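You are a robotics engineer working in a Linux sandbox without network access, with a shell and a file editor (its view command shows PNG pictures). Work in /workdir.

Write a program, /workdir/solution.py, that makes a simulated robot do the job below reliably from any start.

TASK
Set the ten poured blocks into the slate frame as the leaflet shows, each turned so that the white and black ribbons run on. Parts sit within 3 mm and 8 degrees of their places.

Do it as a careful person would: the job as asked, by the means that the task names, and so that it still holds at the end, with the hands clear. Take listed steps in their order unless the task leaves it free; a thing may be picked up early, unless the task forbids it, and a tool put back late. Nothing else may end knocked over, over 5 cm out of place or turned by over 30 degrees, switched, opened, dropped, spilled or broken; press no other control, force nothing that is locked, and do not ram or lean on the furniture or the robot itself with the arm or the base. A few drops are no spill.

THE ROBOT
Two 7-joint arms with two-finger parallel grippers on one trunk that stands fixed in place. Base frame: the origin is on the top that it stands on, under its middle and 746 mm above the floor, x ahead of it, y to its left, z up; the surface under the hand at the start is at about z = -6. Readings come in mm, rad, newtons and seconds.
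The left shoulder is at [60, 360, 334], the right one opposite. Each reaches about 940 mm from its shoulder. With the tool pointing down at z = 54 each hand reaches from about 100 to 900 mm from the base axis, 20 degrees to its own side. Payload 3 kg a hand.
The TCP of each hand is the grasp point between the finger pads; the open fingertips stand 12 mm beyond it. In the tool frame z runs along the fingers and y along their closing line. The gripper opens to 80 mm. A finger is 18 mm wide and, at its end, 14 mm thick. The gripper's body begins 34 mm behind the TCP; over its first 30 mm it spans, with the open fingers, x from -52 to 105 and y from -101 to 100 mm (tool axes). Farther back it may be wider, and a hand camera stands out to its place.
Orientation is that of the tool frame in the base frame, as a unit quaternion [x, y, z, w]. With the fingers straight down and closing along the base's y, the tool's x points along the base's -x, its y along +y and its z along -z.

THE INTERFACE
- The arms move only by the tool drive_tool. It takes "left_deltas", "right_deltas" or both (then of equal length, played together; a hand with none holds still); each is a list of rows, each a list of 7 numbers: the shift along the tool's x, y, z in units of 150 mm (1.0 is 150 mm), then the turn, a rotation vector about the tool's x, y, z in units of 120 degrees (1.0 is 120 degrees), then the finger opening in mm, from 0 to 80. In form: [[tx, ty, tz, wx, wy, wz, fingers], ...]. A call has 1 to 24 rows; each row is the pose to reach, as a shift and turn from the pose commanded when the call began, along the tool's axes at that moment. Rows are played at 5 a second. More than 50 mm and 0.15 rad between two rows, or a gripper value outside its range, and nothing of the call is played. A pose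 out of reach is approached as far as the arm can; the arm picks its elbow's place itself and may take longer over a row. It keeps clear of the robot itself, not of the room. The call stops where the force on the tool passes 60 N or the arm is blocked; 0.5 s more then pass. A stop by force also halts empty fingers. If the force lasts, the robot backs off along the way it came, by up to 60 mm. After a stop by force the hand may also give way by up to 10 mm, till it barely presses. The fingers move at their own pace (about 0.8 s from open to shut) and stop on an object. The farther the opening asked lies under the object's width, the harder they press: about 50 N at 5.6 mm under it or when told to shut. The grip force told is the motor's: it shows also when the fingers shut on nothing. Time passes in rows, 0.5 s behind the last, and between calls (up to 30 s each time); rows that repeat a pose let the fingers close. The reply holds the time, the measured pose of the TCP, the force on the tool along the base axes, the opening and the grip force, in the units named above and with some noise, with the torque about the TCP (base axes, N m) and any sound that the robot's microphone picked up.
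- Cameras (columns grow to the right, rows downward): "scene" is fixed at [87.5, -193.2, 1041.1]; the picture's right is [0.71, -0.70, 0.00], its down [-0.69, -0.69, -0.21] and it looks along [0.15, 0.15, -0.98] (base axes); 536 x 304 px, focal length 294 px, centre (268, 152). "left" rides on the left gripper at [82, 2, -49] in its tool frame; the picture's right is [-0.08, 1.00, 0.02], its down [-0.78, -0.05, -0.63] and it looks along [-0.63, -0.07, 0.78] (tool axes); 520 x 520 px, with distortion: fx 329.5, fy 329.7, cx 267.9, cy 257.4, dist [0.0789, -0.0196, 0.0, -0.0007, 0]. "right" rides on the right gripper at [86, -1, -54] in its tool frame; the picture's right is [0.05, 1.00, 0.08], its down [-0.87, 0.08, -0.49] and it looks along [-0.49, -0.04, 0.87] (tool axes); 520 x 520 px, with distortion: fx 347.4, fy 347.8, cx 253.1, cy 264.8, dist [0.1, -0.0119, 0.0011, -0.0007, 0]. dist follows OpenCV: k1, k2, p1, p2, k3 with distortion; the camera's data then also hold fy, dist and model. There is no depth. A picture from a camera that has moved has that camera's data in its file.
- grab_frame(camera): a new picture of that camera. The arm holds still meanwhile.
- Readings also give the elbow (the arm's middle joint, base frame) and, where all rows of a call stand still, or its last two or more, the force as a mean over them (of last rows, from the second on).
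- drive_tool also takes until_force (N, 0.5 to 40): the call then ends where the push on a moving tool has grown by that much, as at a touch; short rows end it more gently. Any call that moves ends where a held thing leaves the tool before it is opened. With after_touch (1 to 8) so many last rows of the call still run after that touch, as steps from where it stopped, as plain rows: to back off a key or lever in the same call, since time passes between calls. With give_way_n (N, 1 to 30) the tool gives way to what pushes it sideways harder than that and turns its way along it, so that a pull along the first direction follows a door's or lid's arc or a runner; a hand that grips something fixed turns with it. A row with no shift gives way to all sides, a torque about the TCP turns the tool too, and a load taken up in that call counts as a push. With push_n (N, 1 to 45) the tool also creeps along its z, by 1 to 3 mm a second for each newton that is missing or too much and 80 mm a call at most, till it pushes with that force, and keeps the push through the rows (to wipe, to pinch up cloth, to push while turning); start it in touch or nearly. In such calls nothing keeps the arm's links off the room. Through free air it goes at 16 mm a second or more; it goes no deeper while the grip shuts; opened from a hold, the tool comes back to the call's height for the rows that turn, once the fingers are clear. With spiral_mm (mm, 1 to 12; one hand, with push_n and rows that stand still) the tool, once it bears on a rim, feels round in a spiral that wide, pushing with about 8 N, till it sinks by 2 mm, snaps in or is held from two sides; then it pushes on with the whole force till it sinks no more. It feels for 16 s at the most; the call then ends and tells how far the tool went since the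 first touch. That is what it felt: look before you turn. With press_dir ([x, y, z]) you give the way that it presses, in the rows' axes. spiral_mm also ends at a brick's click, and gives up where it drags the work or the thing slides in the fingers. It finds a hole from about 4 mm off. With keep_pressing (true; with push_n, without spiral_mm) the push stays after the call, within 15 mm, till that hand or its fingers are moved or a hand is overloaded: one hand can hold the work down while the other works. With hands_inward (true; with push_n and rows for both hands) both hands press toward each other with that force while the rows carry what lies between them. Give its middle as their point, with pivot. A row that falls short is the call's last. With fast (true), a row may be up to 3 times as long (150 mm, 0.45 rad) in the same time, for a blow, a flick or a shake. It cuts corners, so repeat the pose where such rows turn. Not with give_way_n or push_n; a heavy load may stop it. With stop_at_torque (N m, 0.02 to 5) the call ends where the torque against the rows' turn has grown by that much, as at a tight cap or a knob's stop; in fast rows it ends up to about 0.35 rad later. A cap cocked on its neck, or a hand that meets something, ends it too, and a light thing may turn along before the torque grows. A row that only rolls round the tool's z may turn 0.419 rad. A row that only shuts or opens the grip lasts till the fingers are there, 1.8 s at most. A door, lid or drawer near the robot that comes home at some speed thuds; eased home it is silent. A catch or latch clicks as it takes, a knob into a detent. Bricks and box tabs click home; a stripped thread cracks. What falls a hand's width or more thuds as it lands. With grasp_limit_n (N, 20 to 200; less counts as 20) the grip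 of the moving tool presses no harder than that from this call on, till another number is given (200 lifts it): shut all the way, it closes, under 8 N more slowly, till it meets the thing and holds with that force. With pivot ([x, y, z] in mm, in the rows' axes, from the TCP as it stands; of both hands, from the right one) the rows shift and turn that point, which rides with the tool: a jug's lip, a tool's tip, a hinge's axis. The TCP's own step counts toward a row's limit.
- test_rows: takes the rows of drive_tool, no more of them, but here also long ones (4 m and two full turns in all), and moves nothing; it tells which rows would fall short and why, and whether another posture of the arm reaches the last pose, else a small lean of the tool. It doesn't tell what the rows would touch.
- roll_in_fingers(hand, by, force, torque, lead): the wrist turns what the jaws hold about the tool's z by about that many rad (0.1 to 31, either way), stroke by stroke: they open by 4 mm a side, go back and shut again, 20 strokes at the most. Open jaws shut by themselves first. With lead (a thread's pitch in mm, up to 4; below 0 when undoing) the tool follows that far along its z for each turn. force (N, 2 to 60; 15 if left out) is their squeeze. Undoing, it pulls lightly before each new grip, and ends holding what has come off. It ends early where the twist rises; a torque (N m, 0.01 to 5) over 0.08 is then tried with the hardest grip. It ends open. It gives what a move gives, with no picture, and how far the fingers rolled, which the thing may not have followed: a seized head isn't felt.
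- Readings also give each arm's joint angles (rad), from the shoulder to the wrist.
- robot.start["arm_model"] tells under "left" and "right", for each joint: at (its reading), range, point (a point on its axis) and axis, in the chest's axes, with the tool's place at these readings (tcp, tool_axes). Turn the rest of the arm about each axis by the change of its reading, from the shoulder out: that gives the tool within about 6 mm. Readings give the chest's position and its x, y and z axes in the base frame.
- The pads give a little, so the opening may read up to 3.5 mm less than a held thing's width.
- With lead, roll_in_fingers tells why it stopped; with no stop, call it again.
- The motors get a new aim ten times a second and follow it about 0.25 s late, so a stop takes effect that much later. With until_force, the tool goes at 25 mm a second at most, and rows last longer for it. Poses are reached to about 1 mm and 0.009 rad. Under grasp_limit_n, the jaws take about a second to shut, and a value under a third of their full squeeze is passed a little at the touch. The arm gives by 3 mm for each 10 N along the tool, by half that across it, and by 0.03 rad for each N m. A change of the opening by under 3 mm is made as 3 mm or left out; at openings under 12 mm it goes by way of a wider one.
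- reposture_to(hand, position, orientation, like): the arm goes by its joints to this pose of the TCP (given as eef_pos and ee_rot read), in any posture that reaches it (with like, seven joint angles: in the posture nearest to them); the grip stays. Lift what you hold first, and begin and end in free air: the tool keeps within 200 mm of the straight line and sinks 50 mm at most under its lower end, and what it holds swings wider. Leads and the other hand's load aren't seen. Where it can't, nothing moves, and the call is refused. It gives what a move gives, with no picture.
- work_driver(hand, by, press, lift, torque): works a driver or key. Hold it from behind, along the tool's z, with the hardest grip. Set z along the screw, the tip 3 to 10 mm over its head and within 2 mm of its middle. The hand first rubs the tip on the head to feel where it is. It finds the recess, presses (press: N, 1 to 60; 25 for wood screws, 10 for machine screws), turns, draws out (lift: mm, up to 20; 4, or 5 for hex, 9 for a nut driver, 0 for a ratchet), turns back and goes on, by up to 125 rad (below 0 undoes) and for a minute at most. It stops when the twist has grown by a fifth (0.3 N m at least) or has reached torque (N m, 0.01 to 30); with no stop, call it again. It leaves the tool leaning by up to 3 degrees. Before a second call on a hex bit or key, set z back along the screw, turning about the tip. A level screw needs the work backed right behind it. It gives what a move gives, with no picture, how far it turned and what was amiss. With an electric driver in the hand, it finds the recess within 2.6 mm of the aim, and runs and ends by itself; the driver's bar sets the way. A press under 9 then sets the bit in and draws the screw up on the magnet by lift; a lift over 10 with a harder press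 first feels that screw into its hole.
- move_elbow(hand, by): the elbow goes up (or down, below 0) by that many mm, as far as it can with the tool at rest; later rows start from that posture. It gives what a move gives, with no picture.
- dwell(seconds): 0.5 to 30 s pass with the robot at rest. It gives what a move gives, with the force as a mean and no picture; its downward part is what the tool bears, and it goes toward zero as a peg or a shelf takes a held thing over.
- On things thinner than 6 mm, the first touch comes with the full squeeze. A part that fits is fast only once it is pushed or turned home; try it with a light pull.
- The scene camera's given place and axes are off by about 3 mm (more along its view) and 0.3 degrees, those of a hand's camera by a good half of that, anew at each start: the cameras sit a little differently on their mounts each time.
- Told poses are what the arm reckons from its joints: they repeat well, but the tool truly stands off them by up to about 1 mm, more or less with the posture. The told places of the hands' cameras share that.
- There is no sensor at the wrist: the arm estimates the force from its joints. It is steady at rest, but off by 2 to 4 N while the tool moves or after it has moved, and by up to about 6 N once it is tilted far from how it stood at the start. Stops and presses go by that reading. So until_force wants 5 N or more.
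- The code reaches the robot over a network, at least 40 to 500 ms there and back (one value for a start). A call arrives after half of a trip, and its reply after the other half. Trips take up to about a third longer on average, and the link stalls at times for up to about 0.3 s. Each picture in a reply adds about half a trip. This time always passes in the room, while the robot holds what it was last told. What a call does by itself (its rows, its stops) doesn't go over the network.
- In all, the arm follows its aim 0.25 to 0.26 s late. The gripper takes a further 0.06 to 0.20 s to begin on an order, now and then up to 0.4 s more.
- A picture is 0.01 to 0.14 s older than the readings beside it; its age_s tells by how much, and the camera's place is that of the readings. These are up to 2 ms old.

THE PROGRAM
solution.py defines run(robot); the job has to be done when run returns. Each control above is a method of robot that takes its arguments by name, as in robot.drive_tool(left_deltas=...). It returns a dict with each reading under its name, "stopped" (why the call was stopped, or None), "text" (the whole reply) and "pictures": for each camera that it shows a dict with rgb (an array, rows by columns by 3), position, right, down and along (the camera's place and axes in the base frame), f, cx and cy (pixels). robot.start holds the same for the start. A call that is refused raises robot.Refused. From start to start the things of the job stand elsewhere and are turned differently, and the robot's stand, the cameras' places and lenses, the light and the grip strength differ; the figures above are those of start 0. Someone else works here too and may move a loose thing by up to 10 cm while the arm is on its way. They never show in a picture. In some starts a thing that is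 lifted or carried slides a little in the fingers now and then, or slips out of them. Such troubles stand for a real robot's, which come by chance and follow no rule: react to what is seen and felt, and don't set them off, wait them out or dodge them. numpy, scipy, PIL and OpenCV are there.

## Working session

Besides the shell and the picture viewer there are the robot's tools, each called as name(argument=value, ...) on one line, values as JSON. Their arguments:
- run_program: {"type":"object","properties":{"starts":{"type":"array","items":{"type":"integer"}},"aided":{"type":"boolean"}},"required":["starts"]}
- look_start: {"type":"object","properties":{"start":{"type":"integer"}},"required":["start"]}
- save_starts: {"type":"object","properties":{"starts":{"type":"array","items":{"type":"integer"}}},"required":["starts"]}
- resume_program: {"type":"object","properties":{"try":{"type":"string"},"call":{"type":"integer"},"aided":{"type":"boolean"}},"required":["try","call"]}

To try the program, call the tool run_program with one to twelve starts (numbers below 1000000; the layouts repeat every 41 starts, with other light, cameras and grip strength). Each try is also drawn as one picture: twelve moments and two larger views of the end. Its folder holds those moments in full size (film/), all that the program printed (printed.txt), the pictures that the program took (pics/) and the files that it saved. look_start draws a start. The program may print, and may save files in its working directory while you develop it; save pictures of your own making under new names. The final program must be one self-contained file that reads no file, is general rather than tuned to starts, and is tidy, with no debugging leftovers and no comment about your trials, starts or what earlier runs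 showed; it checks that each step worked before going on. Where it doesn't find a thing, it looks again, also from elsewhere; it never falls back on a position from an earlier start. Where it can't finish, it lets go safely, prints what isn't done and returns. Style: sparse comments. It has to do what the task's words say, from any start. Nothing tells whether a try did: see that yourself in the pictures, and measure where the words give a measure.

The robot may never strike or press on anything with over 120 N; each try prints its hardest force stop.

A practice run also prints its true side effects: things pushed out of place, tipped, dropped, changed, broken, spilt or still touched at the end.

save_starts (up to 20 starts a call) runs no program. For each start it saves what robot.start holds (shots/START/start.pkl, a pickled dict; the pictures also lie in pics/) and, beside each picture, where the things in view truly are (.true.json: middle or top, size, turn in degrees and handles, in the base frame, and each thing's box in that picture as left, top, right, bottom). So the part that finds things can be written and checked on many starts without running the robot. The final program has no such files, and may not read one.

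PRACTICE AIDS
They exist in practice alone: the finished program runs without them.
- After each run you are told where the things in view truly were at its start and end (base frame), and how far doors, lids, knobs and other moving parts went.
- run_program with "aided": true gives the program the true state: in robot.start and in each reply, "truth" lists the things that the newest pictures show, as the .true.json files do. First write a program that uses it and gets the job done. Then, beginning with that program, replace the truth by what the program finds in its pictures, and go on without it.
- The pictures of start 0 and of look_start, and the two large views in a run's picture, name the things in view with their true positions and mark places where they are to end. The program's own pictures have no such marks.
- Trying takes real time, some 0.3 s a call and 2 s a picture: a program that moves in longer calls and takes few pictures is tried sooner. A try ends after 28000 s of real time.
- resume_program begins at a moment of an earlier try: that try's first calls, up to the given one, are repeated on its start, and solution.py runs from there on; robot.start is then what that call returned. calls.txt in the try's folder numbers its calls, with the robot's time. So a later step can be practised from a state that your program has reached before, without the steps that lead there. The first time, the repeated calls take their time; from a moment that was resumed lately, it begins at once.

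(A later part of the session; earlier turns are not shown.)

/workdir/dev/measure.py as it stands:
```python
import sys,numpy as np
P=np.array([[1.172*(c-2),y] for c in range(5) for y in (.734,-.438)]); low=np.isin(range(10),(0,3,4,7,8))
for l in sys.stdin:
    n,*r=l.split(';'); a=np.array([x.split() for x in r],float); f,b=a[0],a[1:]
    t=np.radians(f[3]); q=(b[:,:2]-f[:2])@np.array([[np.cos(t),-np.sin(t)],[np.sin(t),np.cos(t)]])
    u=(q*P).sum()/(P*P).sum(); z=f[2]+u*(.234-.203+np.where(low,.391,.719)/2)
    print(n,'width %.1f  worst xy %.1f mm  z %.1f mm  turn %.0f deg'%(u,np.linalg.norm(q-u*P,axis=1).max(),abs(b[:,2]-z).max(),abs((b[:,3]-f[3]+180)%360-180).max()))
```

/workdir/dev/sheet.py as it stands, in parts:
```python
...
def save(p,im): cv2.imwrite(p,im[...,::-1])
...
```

run_program(starts=[3076,3079,3080,3082,3085,3088,3091,3094,3100,3102,3105,3112])

```text
start 3076: the program ran to its end; ended at 568 s after 335 calls; force stops 0; side effects: none; picture: runs/053_start3076/film.png
truly, at the start (base frame, mm): slate frame middle [316.0, 31.0, -1.0], turned -92.0 degrees; low purple block middle [104.0, -243.0, -1.0], turned -137.0 degrees; tall purple block middle [191.0, -230.0, 6.0], turned -164.0 degrees; tall blue block middle [206.0, -395.0, 6.0], turned 44.0 degrees; low blue block middle [304.0, 367.0, -1.0], turned 11.0 degrees; low green block middle [394.0, -236.0, -1.0], turned 7.0 degrees; tall green block middle [193.0, 138.0, 6.0], turned -57.0 degrees; tall yellow block middle [355.0, 273.0, 6.0], turned 129.0 degrees; low yellow block middle [51.0, 216.0, -1.0], turned -153.0 degrees; low red block middle [186.0, -33.0, -1.0], turned 86.0 degrees; tall red block middle [93.0, 31.0, 6.0], turned -124.0 degrees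; leaflet middle [573.0, 37.0, 131.0], turned -84.0 degrees
truly, at the end (base frame, mm): slate frame middle [316.0, 31.0, -1.0], turned -92.0 degrees; low purple block middle [352.0, 134.0, 10.0], turned -92.0 degrees; tall purple block middle [300.0, 136.0, 17.0], turned -92.0 degrees; tall blue block middle [350.0, 82.0, 17.0], turned -92.0 degrees; low blue block middle [299.0, 84.0, 10.0], turned -92.0 degrees; low green block middle [349.0, 30.0, 10.0], turned -92.0 degrees; tall green block middle [297.0, 32.0, 17.0], turned -92.0 degrees; tall yellow block middle [346.0, -21.0, 17.0], turned -92.0 degrees; low yellow block middle [296.0, -19.0, 10.0], turned -92.0 degrees; low red block middle [345.0, -75.0, 10.0], turned -92.0 degrees; tall red block middle [293.0, -72.0, 17.0], turned -91.0 degrees
Setback: the right hand fell short: stopped in row 5 (right hand): the held thing left the tool; the commanded pose is now the measured one
All ten blocks sit in the frame as the leaflet shows.

start 3079: the program ran to its end; ended at 469 s after 314 calls; force stops 0; side effects: none; picture: runs/053_start3079/film.png
truly, at the start (base frame, mm): slate frame middle [281.0, 92.0, 8.0], turned -98.0 degrees; low purple block middle [105.0, 1.0, 8.0], turned -9.0 degrees; tall purple block middle [151.0, 116.0, 15.0], turned 62.0 degrees; tall blue block middle [453.0, 188.0, 15.0], turned 139.0 degrees; low blue block middle [332.0, 373.0, 8.0], turned -20.0 degrees; low green block middle [474.0, -17.0, 8.0], turned -80.0 degrees; tall green block middle [400.0, 97.0, 15.0], turned 62.0 degrees; tall yellow block middle [559.0, 393.0, 15.0], turned -28.0 degrees; low yellow block middle [311.0, 278.0, 8.0], turned 69.0 degrees; low red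 block middle [123.0, -80.0, 8.0], turned 57.0 degrees; tall red block middle [406.0, 533.0, 15.0], turned -146.0 degrees; leaflet middle [651.0, 104.0, 139.0], turned -97.0 degrees
truly, at the end (base frame, mm): slate frame middle [281.0, 91.0, 8.0], turned -98.0 degrees; low purple block middle [327.0, 186.0, 18.0], turned -98.0 degrees; low blue block middle [270.0, 143.0, 18.0], turned -99.0 degrees; low green block middle [312.0, 86.0, 18.0], turned -98.0 degrees; tall green block middle [263.0, 94.0, 25.0], turned -99.0 degrees; tall yellow block middle [305.0, 37.0, 25.0], turned -98.0 degrees; low yellow block middle [255.0, 44.0, 18.0], turned -98.0 degrees; low red block middle [298.0, -13.0, 18.0], turned -98.0 degrees; tall red block middle [249.0, -6.0, 25.0], turned -98.0 degrees
Setback: the low red block was not caught
All ten blocks sit in the frame as the leaflet shows.

start 3080: the program ran to its end; ended at 472 s after 278 calls; force stops 0; side effects: none; picture: runs/053_start3080/film.png
truly, at the start (base frame, mm): slate frame middle [354.0, 60.0, 5.0], turned -84.0 degrees; low purple block middle [294.0, 248.0, 5.0], turned -94.0 degrees; tall purple block middle [450.0, -252.0, 12.0], turned 95.0 degrees; tall blue block middle [206.0, 50.0, 12.0], turned -144.0 degrees; low blue block middle [351.0, -244.0, 5.0], turned 33.0 degrees; low green block middle [195.0, 266.0, 5.0], turned 86.0 degrees; tall green block middle [232.0, 481.0, 12.0], turned 97.0 degrees; tall yellow block middle [448.0, 270.0, 12.0], turned 74.0 degrees; low yellow block middle [250.0, -45.0, 5.0], turned 72.0 degrees; low red block middle [455.0, 154.0, 5.0], turned 11.0 degrees; tall red block middle [334.0, -175.0, 12.0], turned -71.0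 degrees; leaflet middle [650.0, 81.0, 137.0], turned -84.0 degrees
truly, at the end (base frame, mm): slate frame middle [354.0, 61.0, 5.0], turned -83.0 degrees; low purple block middle [374.0, 169.0, 15.0], turned -83.0 degrees; tall purple block middle [323.0, 162.0, 23.0], turned -83.0 degrees; tall blue block middle [381.0, 117.0, 23.0], turned -83.0 degrees; low blue block middle [328.0, 111.0, 15.0], turned -84.0 degrees; low green block middle [387.0, 64.0, 15.0], turned -83.0 degrees; tall green block middle [334.0, 58.0, 23.0], turned -83.0 degrees; tall yellow block middle [393.0, 12.0, 23.0], turned -83.0 degrees; low yellow block middle [341.0, 6.0, 15.0], turned -83.0 degrees; low red block middle [399.0, -40.0, 15.0], turned -83.0 degrees; tall red block middle [346.0, -46.0, 23.0], turned -83.0 degrees
All ten blocks sit in the frame as the leaflet shows.

start 3082: the program ran to its end; ended at 458 s after 273 calls; force stops 0; side effects: none; picture: runs/053_start3082/film.png
truly, at the start (base frame, mm): slate frame middle [416.0, 218.0, 9.0], turned -133.0 degrees; low purple block middle [578.0, 342.0, 8.0], turned -2.0 degrees; tall purple block middle [547.0, 181.0, 16.0], turned 57.0 degrees; tall blue block middle [181.0, -44.0, 16.0], turned 65.0 degrees; low blue block middle [680.0, 309.0, 8.0], turned -2.0 degrees; low green block middle [93.0, 229.0, 8.0], turned -2.0 degrees; tall green block middle [182.0, 115.0, 16.0], turned -78.0 degrees; tall yellow block middle [465.0, 64.0, 16.0], turned -121.0 degrees; low yellow block middle [229.0, 294.0, 8.0], turned 0.0 degrees; low red block middle [414.0, 460.0, 8.0], turned -78.0 degrees; tall red block middle [309.0, 63.0, 16.0], turned -76.0 degrees; leaflet middle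 [628.0, -25.0, 143.0], turned -135.0 degrees
truly, at the end (base frame, mm): slate frame middle [416.0, 217.0, 9.0], turned -133.0 degrees; low purple block middle [512.0, 270.0, 19.0], turned -133.0 degrees; tall purple block middle [473.0, 306.0, 26.0], turned -133.0 degrees; tall blue block middle [475.0, 233.0, 26.0], turned -133.0 degrees; low blue block middle [438.0, 268.0, 19.0], turned -133.0 degrees; low green block middle [441.0, 195.0, 19.0], turned -133.0 degrees; tall green block middle [402.0, 230.0, 26.0], turned -134.0 degrees; tall yellow block middle [404.0, 157.0, 26.0], turned -133.0 degrees; low yellow block middle [367.0, 193.0, 19.0], turned -134.0 degrees; low red block middle [369.0, 120.0, 19.0], turned -134.0 degrees; tall red block middle [331.0, 155.0, 26.0], turned -133.0 degrees
All ten blocks sit in the frame as the leaflet shows.

start 3085: the program ran to its end; ended at 494 s after 311 calls; force stops 0; side effects: none; picture: runs/053_start3085/film.png
truly, at the start (base frame, mm): slate frame middle [339.0, 66.0, 5.0], turned -87.0 degrees; low purple block middle [444.0, -146.0, 4.0], turned 101.0 degrees; tall purple block middle [448.0, 301.0, 12.0], turned 90.0 degrees; tall blue block middle [311.0, 455.0, 12.0], turned -99.0 degrees; low blue block middle [468.0, 140.0, 4.0], turned 48.0 degrees; low green block middle [135.0, 255.0, 4.0], turned 168.0 degrees; tall green block middle [202.0, -25.0, 12.0], turned -31.0 degrees; tall yellow block middle [190.0, 86.0, 12.0], turned 127.0 degrees; low yellow block middle [234.0, -292.0, 4.0], turned 72.0 degrees; low red block middle [353.0, 334.0, 4.0], turned 16.0 degrees; tall red block middle [228.0, -161.0, 12.0], turned 1.0 degrees; leaflet middle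 [624.0, 79.0, 134.0], turned -87.0 degrees
truly, at the end (base frame, mm): slate frame middle [339.0, 66.0, 5.0], turned -87.0 degrees; low purple block middle [371.0, 185.0, 16.0], turned -87.0 degrees; tall purple block middle [312.0, 182.0, 24.0], turned -87.0 degrees; tall blue block middle [373.0, 126.0, 24.0], turned -87.0 degrees; low blue block middle [315.0, 124.0, 16.0], turned -87.0 degrees; low green block middle [376.0, 68.0, 16.0], turned -87.0 degrees; tall green block middle [317.0, 66.0, 24.0], turned -87.0 degrees; tall yellow block middle [378.0, 10.0, 24.0], turned -87.0 degrees; low yellow block middle [319.0, 7.0, 16.0], turned -87.0 degrees; low red block middle [381.0, -49.0, 16.0], turned -87.0 degrees; tall red block middle [323.0, -52.0, 24.0], turned -87.0 degrees
All ten blocks sit in the frame as the leaflet shows.

start 3088: the program ran to its end; ended at 405 s after 268 calls; force stops 0; side effects: none; picture: runs/053_start3088/film.png
truly, at the start (base frame, mm): slate frame middle [390.0, 2.0, 8.0], turned -88.0 degrees; low purple block middle [310.0, 285.0, 8.0], turned -118.0 degrees; tall purple block middle [506.0, -67.0, 15.0], turned 56.0 degrees; tall blue block middle [291.0, -239.0, 15.0], turned -108.0 degrees; low blue block middle [202.0, 40.0, 8.0], turned -86.0 degrees; low green block middle [518.0, -241.0, 8.0], turned 177.0 degrees; tall green block middle [240.0, 199.0, 15.0], turned -18.0 degrees; tall yellow block middle [449.0, 232.0, 15.0], turned -93.0 degrees; low yellow block middle [251.0, 344.0, 8.0], turned -105.0 degrees; low red block middle [435.0, -195.0, 8.0], turned -28.0 degrees; tall red block middle [142.0, -189.0, 15.0], turned -15.0 degrees; leaflet middle [672.0,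 81.0, 123.0], turned -89.0 degrees
truly, at the end (base frame, mm): slate frame middle [390.0, 2.0, 8.0], turned -89.0 degrees; low purple block middle [420.0, 106.0, 18.0], turned -88.0 degrees; tall purple block middle [369.0, 105.0, 25.0], turned -89.0 degrees; tall blue block middle [421.0, 54.0, 25.0], turned -88.0 degrees; low blue block middle [369.0, 53.0, 18.0], turned -88.0 degrees; low green block middle [423.0, 2.0, 18.0], turned -88.0 degrees; tall green block middle [371.0, 2.0, 25.0], turned -89.0 degrees; tall yellow block middle [424.0, -49.0, 25.0], turned -89.0 degrees; low yellow block middle [372.0, -50.0, 18.0], turned -89.0 degrees; low red block middle [425.0, -101.0, 18.0], turned -88.0 degrees; tall red block middle [373.0, -102.0, 25.0], turned -89.0 degrees
Setback: the right hand fell short: stopped in row 1 (right hand): the held thing left the tool; the commanded pose is now the measured one
All ten blocks sit in the frame as the leaflet shows.

start 3091: the program ran to its end; ended at 518 s after 296 calls; force stops 0; side effects: none; picture: runs/053_start3091/film.png
truly, at the start (base frame, mm): slate frame middle [368.0, 228.0, 2.0], turned -90.0 degrees; low purple block middle [357.0, 459.0, 1.0], turned 126.0 degrees; tall purple block middle [533.0, 23.0, 8.0], turned -87.0 degrees; tall blue block middle [489.0, 121.0, 8.0], turned 93.0 degrees; low blue block middle [243.0, 341.0, 1.0], turned -8.0 degrees; low green block middle [220.0, -138.0, 1.0], turned 134.0 degrees; tall green block middle [233.0, 519.0, 8.0], turned 164.0 degrees; tall yellow block middle [489.0, 295.0, 8.0], turned -167.0 degrees; low yellow block middle [392.0, -91.0, 1.0], turned 61.0 degrees; low red block middle [399.0, 616.0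, 1.0], turned -84.0 degrees; tall red block middle [223.0, 252.0, 8.0], turned -69.0 degrees; leaflet middle [654.0, 301.0, 128.0], turned -89.0 degrees
truly, at the end (base frame, mm): slate frame middle [370.0, 228.0, 2.0], turned -90.0 degrees; low purple block middle [402.0, 331.0, 12.0], turned -91.0 degrees; tall purple block middle [352.0, 330.0, 19.0], turned -90.0 degrees; tall blue block middle [402.0, 279.0, 19.0], turned -91.0 degrees; low blue block middle [351.0, 279.0, 12.0], turned -90.0 degrees; low green block middle [402.0, 228.0, 12.0], turned -91.0 degrees; tall green block middle [351.0, 229.0, 19.0], turned -90.0 degrees; tall yellow block middle [402.0, 177.0, 19.0], turned -91.0 degrees; low yellow block middle [351.0, 177.0, 12.0], turned -91.0 degrees; low red block middle [402.0, 126.0, 12.0], turned -91.0 degrees; tall red block middle [350.0, 126.0, 19.0], turned -91.0 degrees
Setback: there is no way to carry the tall green block
All ten blocks sit in the frame as the leaflet shows.

start 3094: the program ran to its end; ended at 438 s after 283 calls; force stops 0; side effects: none; picture: runs/053_start3094/film.png
truly, at the start (base frame, mm): slate frame middle [360.0, -26.0, 2.0], turned -83.0 degrees; low purple block middle [295.0, 237.0, 1.0], turned 44.0 degrees; tall purple block middle [239.0, -223.0, 8.0], turned -14.0 degrees; tall blue block middle [401.0, -292.0, 8.0], turned 85.0 degrees; low blue block middle [222.0, 149.0, 1.0], turned -78.0 degrees; low green block middle [266.0, -313.0, 1.0], turned 137.0 degrees; tall green block middle [223.0, 18.0, 8.0], turned 175.0 degrees; tall yellow block middle [149.0, 77.0, 8.0], turned -97.0 degrees; low yellow block middle [126.0, -45.0, 1.0], turned -130.0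 degrees; low red block middle [405.0, 184.0, 1.0], turned -176.0 degrees; tall red block middle [476.0, 392.0, 8.0], turned 104.0 degrees; leaflet middle [598.0, -33.0, 130.0], turned -94.0 degrees
truly, at the end (base frame, mm): slate frame middle [360.0, -26.0, 2.0], turned -83.0 degrees; low purple block middle [381.0, 83.0, 12.0], turned -83.0 degrees; tall purple block middle [327.0, 77.0, 19.0], turned -83.0 degrees; tall blue block middle [386.0, 30.0, 19.0], turned -83.0 degrees; low blue block middle [334.0, 24.0, 12.0], turned -83.0 degrees; low green block middle [393.0, -22.0, 12.0], turned -83.0 degrees; tall green block middle [341.0, -29.0, 19.0], turned -83.0 degrees; tall yellow block middle [400.0, -74.0, 19.0], turned -84.0 degrees; low yellow block middle [348.0, -80.0, 12.0], turned -82.0 degrees; low red block middle [407.0, -126.0, 12.0], turned -83.0 degrees; tall red block middle [355.0, -133.0, 19.0], turned -83.0 degrees
All ten blocks sit in the frame as the leaflet shows.

start 3100: the program ran to its end; ended at 394 s after 253 calls; force stops 0; side effects: none; picture: runs/053_start3100/film.png
truly, at the start (base frame, mm): slate frame middle [390.0, 119.0, 6.0], turned -94.0 degrees; low purple block middle [490.0, 361.0, 6.0], turned -174.0 degrees; tall purple block middle [522.0, 123.0, 14.0], turned -172.0 degrees; tall blue block middle [155.0, -9.0, 14.0], turned -50.0 degrees; low blue block middle [220.0, 212.0, 6.0], turned -113.0 degrees; low green block middle [512.0, -196.0, 6.0], turned 65.0 degrees; tall green block middle [410.0, -314.0, 14.0], turned 54.0 degrees; tall yellow block middle [285.0, 388.0, 14.0], turned -9.0 degrees; low yellow block middle [432.0, -142.0, 6.0], turned 4.0 degrees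; low red block middle [545.0, 236.0, 6.0], turned 93.0 degrees; tall red block middle [531.0, -3.0, 14.0], turned 154.0 degrees; leaflet middle [683.0, 56.0, 128.0], turned -98.0 degrees
truly, at the end (base frame, mm): slate frame middle [390.0, 119.0, 6.0], turned -94.0 degrees; low purple block middle [434.0, 232.0, 18.0], turned -93.0 degrees; tall purple block middle [377.0, 237.0, 26.0], turned -94.0 degrees; tall blue block middle [431.0, 175.0, 26.0], turned -93.0 degrees; low blue block middle [372.0, 178.0, 18.0], turned -94.0 degrees; low green block middle [426.0, 116.0, 18.0], turned -94.0 degrees; tall green block middle [368.0, 120.0, 26.0], turned -94.0 degrees; tall yellow block middle [423.0, 58.0, 26.0], turned -94.0 degrees; low yellow block middle [365.0, 62.0, 18.0], turned -94.0 degrees; low red block middle [420.0, 0.0, 18.0], turned -93.0 degrees; tall red block middle [361.0, 4.0, 26.0], turned -95.0 degrees
All ten blocks sit in the frame as the leaflet shows.

start 3102: the program ran to its end; ended at 491 s after 343 calls; force stops 0; side effects: none; picture: runs/053_start3102/film.png
truly, at the start (base frame, mm): slate frame middle [399.0, -25.0, 5.0], turned -84.0 degrees; low purple block middle [200.0, 121.0, 5.0], turned 137.0 degrees; tall purple block middle [514.0, -2.0, 12.0], turned -11.0 degrees; tall blue block middle [199.0, -79.0, 12.0], turned 105.0 degrees; low blue block middle [407.0, -220.0, 5.0], turned 148.0 degrees; low green block middle [321.0, -390.0, 5.0], turned -35.0 degrees; tall green block middle [555.0, 331.0, 12.0], turned 141.0 degrees; tall yellow block middle [448.0, 469.0, 12.0], turned 123.0 degrees; low yellow block middle [409.0, 236.0, 5.0], turned -52.0 degrees; low red block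 middle [480.0, 199.0, 5.0], turned -90.0 degrees; tall red block middle [467.0, -277.0, 12.0], turned -79.0 degrees; leaflet middle [650.0, 68.0, 121.0], turned -86.0 degrees
truly, at the end (base frame, mm): slate frame middle [399.0, -25.0, 5.0], turned -84.0 degrees; low purple block middle [420.0, 82.0, 15.0], turned -84.0 degrees; tall purple block middle [368.0, 77.0, 22.0], turned -84.0 degrees; tall blue block middle [426.0, 30.0, 22.0], turned -84.0 degrees; low blue block middle [374.0, 25.0, 15.0], turned -84.0 degrees; low green block middle [432.0, -21.0, 15.0], turned -84.0 degrees; tall green block middle [380.0, -27.0, 22.0], turned -84.0 degrees; tall yellow block middle [436.0, -72.0, 22.0], turned -84.0 degrees; low yellow block middle [386.0, -79.0, 15.0], turned -84.0 degrees; low red block middle [442.0, -125.0, 15.0], turned -83.0 degrees; tall red block middle [391.0, -130.0, 22.0], turned -84.0 degrees
Setback: the left hand fell short: stopped in row 8 (left hand): the held thing left the tool; the commanded pose is now the measured one
All ten blocks sit in the frame as the leaflet shows.

start 3105: the program ran to its end; ended at 394 s after 259 calls; force stops 0; side effects: none; picture: runs/053_start3105/film.png
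truly, at the start (base frame, mm): slate frame middle [348.0, 64.0, 4.0], turned -92.0 degrees; low purple block middle [582.0, 277.0, 3.0], turned 104.0 degrees; tall purple block middle [499.0, -134.0, 11.0], turned 40.0 degrees; tall blue block middle [391.0, 317.0, 11.0], turned 87.0 degrees; low blue block middle [129.0, -211.0, 3.0], turned 111.0 degrees; low green block middle [391.0, 252.0, 3.0], turned 0.0 degrees; tall green block middle [511.0, 202.0, 11.0], turned -155.0 degrees; tall yellow block middle [310.0, -209.0, 11.0], turned -177.0 degrees; low yellow block middle [124.0, -44.0, 3.0], turned 167.0 degrees; low red block middle [127.0, 57.0, 3.0], turned -139.0 degrees; tall red block middle [479.0, -218.0, 11.0], turned 16.0 degrees; leaflet middle [662.0, 22.0, 117.0], turned -89.0 degrees
truly, at the end (base frame, mm): slate frame middle [348.0, 64.0, 4.0], turned -92.0 degrees; low purple block middle [386.0, 172.0, 14.0], turned -92.0 degrees; tall purple block middle [333.0, 174.0, 22.0], turned -92.0 degrees; tall blue block middle [385.0, 117.0, 22.0], turned -92.0 degrees; low blue block middle [330.0, 119.0, 14.0], turned -93.0 degrees; low green block middle [383.0, 63.0, 14.0], turned -92.0 degrees; tall green block middle [328.0, 65.0, 22.0], turned -93.0 degrees; tall yellow block middle [379.0, 8.0, 22.0], turned -92.0 degrees; low yellow block middle [326.0, 11.0, 14.0], turned -92.0 degrees; low red block middle [378.0, -46.0, 14.0], turned -92.0 degrees; tall red block middle [324.0, -44.0, 22.0], turned -93.0 degrees
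All ten blocks sit in the frame as the leaflet shows.

start 3112: the program ran to its end; ended at 433 s after 249 calls; force stops 0; side effects: none; picture: runs/053_start3112/film.png
truly, at the start (base frame, mm): slate frame middle [408.0, 11.0, 3.0], turned -86.0 degrees; low purple block middle [272.0, -95.0, 2.0], turned -150.0 degrees; tall purple block middle [159.0, 0.0, 10.0], turned -106.0 degrees; tall blue block middle [304.0, -308.0, 10.0], turned -4.0 degrees; low blue block middle [607.0, -245.0, 2.0], turned -115.0 degrees; low green block middle [235.0, 68.0, 2.0], turned -114.0 degrees; tall green block middle [470.0, -213.0, 10.0], turned -104.0 degrees; tall yellow block middle [307.0, 232.0, 10.0], turned 179.0 degrees; low yellow block middle [284.0, -236.0, 2.0], turned 84.0 degrees; low red block middle [62.0, 93.0, 2.0], turned 12.0 degrees; tall red block middle [516.0, 332.0, 10.0], turned 46.0 degrees; leaflet middle [601.0, 94.0, 116.0], turned -86.0 degrees
truly, at the end (base frame, mm): slate frame middle [408.0, 12.0, 3.0], turned -86.0 degrees; low purple block middle [434.0, 120.0, 13.0], turned -87.0 degrees; tall purple block middle [380.0, 117.0, 21.0], turned -87.0 degrees; tall blue block middle [438.0, 68.0, 21.0], turned -86.0 degrees; low blue block middle [385.0, 64.0, 13.0], turned -86.0 degrees; low green block middle [441.0, 14.0, 13.0], turned -86.0 degrees; tall green block middle [388.0, 11.0, 21.0], turned -86.0 degrees; tall yellow block middle [445.0, -39.0, 21.0], turned -86.0 degrees; low yellow block middle [392.0, -44.0, 13.0], turned -86.0 degrees; low red block middle [448.0, -93.0, 13.0], turned -85.0 degrees; tall red block middle [396.0, -96.0, 21.0], turned -86.0 degrees
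All ten blocks sit in the frame as the leaflet shows.
```

```bash
cd /workdir; python dev/measure.py <<'E'
3076;316 31 -1 -92;352 134 10 -92;300 136 17 -92;350 82 17 -92;299 84 10 -92;349 30 10 -92;297 32 17 -92;346 -21 17 -92;296 -19 10 -92;345 -75 10 -92;293 -72 17 -91
3080;354 61 5 -83;374 169 15 -83;323 162 23 -83;381 117 23 -83;328 111 15 -84;387 64 15 -83;334 58 23 -83;393 12 23 -83;341 6 15 -83;399 -40 15 -83;346 -46 23 -83
3082;416 217 9 -133;512 270 19 -133;473 306 26 -133;475 233 26 -133;438 268 19 -133;441 195 19 -133;402 230 26 -134;404 157 26 -133;367 193 19 -134;369 120 19 -134;331 155 26 -133
3085;339 66 5 -87;371 185 16 -87;312 182 24 -87;373 126 24 -87;315 124 16 -87;376 68 16 -87;317 66 24 -87;378 10 24 -87;319 7 16 -87;381 -49 16 -87;323 -52 24 -87
3088;390 2 8 -89;420 106 18 -88;369 105 25 -89;421 54 25 -88;369 53 18 -88;423 2 18 -88;371 2 25 -89;424 -49 25 -89;372 -50 18 -89;425 -101 18 -88;373 -102 25 -89
3091;370 228 2 -90;402 331 12 -91;352 330 19 -90;402 279 19 -91;351 279 12 -90;402 228 12 -91;351 229 19 -90;402 177 19 -91;351 177 12 -91;402 126 12 -91;350 126 19 -91
3094;360 -26 2 -83;381 83 12 -83;327 77 19 -83;386 30 19 -83;334 24 12 -83;393 -22 12 -83;341 -29 19 -83;400 -74 19 -84;348 -80 12 -82;407 -126 12 -83;355 -133 19 -83
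3100;390 119 6 -94;434 232 18 -93;377 237 26 -94;431 175 26 -93;372 178 18 -94;426 116 18 -94;368 120 26 -94;423 58 26 -94;365 62 18 -94;420 0 18 -93;361 4 26 -95
3102;399 -25 5 -84;420 82 15 -84;368 77 22 -84;426 30 22 -84;374 25 15 -84;432 -21 15 -84;380 -27 22 -84;436 -72 22 -84;386 -79 15 -84;442 -125 15 -83;391 -130 22 -84
3105;348 64 4 -92;386 172 14 -92;333 174 22 -92;385 117 22 -92;330 119 14 -93;383 63 14 -92;328 65 22 -93;379 8 22 -92;326 11 14 -92;378 -46 14 -92;324 -44 22 -93
3112;408 12 3 -86;434 120 13 -87;380 117 21 -87;438 68 21 -86;385 64 13 -86;441 14 13 -86;388 11 21 -86;445 -39 21 -86;392 -44 13 -86;448 -93 13 -85;396 -96 21 -86
E
ls runs/053_start3079/pics | tail -6; cmp solution.py dev/final_052.py && echo same; grep -n "open(\|truth\|imwrite\|pickle\|np.load\|np.save" solution.py
```

```text
3076 width 44.3  worst xy 1.8 mm  z 1.0 mm  turn 1 deg
3080 width 44.9  worst xy 1.6 mm  z 0.5 mm  turn 1 deg
3082 width 44.2  worst xy 1.7 mm  z 0.3 mm  turn 1 deg
3085 width 49.9  worst xy 1.5 mm  z 0.5 mm  turn 0 deg
3088 width 44.1  worst xy 0.9 mm  z 0.2 mm  turn 1 deg
3091 width 43.6  worst xy 1.1 mm  z 0.1 mm  turn 1 deg
3094 width 45.0  worst xy 1.7 mm  z 0.6 mm  turn 1 deg
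3100 width 49.7  worst xy 1.7 mm  z 0.7 mm  turn 1 deg
3102 width 44.3  worst xy 1.5 mm  z 0.3 mm  turn 1 deg
3105 width 46.5  worst xy 1.6 mm  z 0.5 mm  turn 1 deg
3112 width 45.6  worst xy 1.3 mm  z 0.3 mm  turn 1 deg
341_right.json
341_right.png
350_right.json
350_right.png
354_right.json
354_right.png
same
```

View /workdir/runs/053_start3079/film.png

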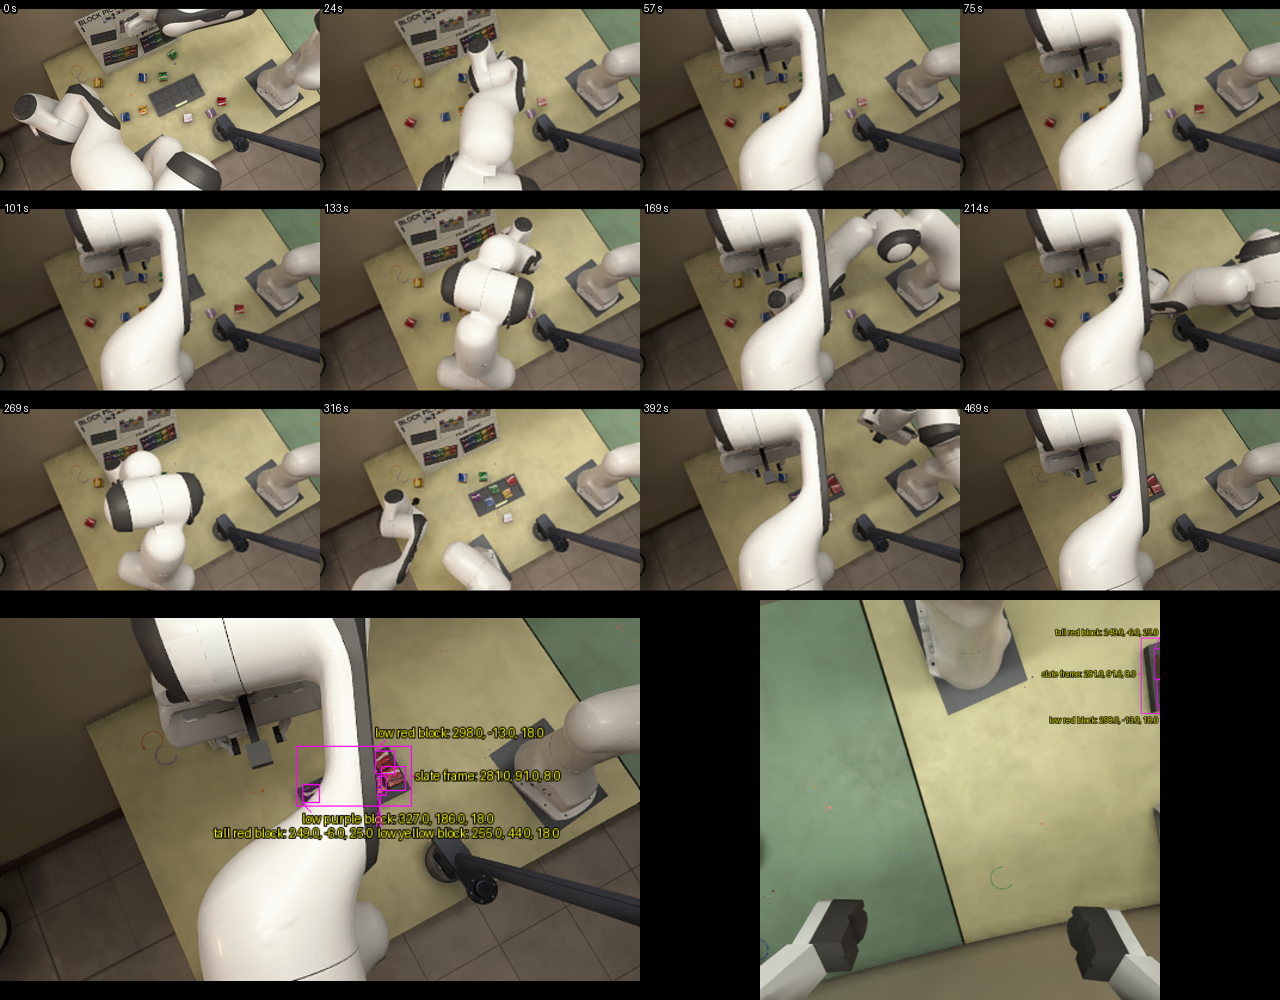

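```bash
cd /workdir; python -c "
from PIL import Image
im=Image.open('runs/053_start3079/pics/354_right.png'); im.resize((1040,1040),Image.LANCZOS).save('view/end_3079.png')"
```

```text
(no output)
```

View /workdir/view/end_3079.png

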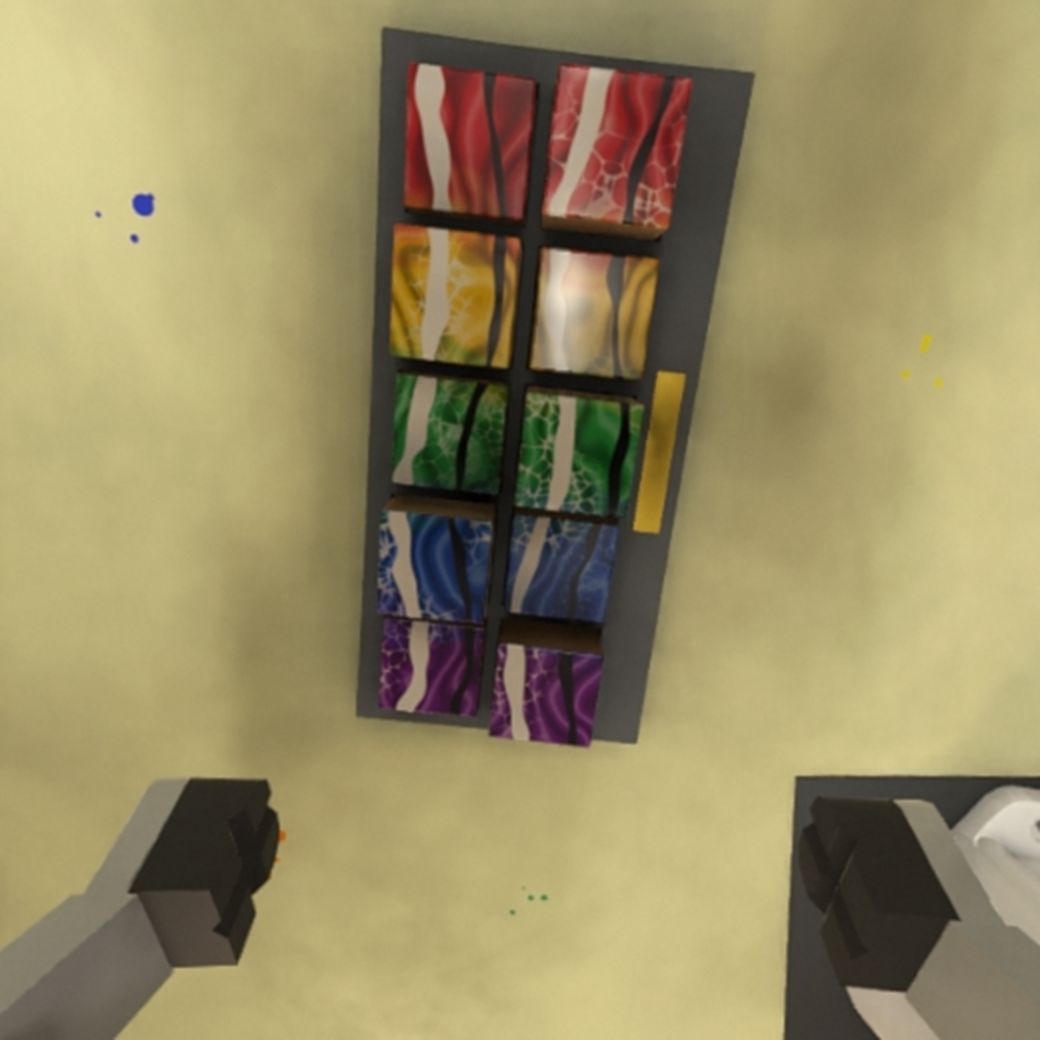

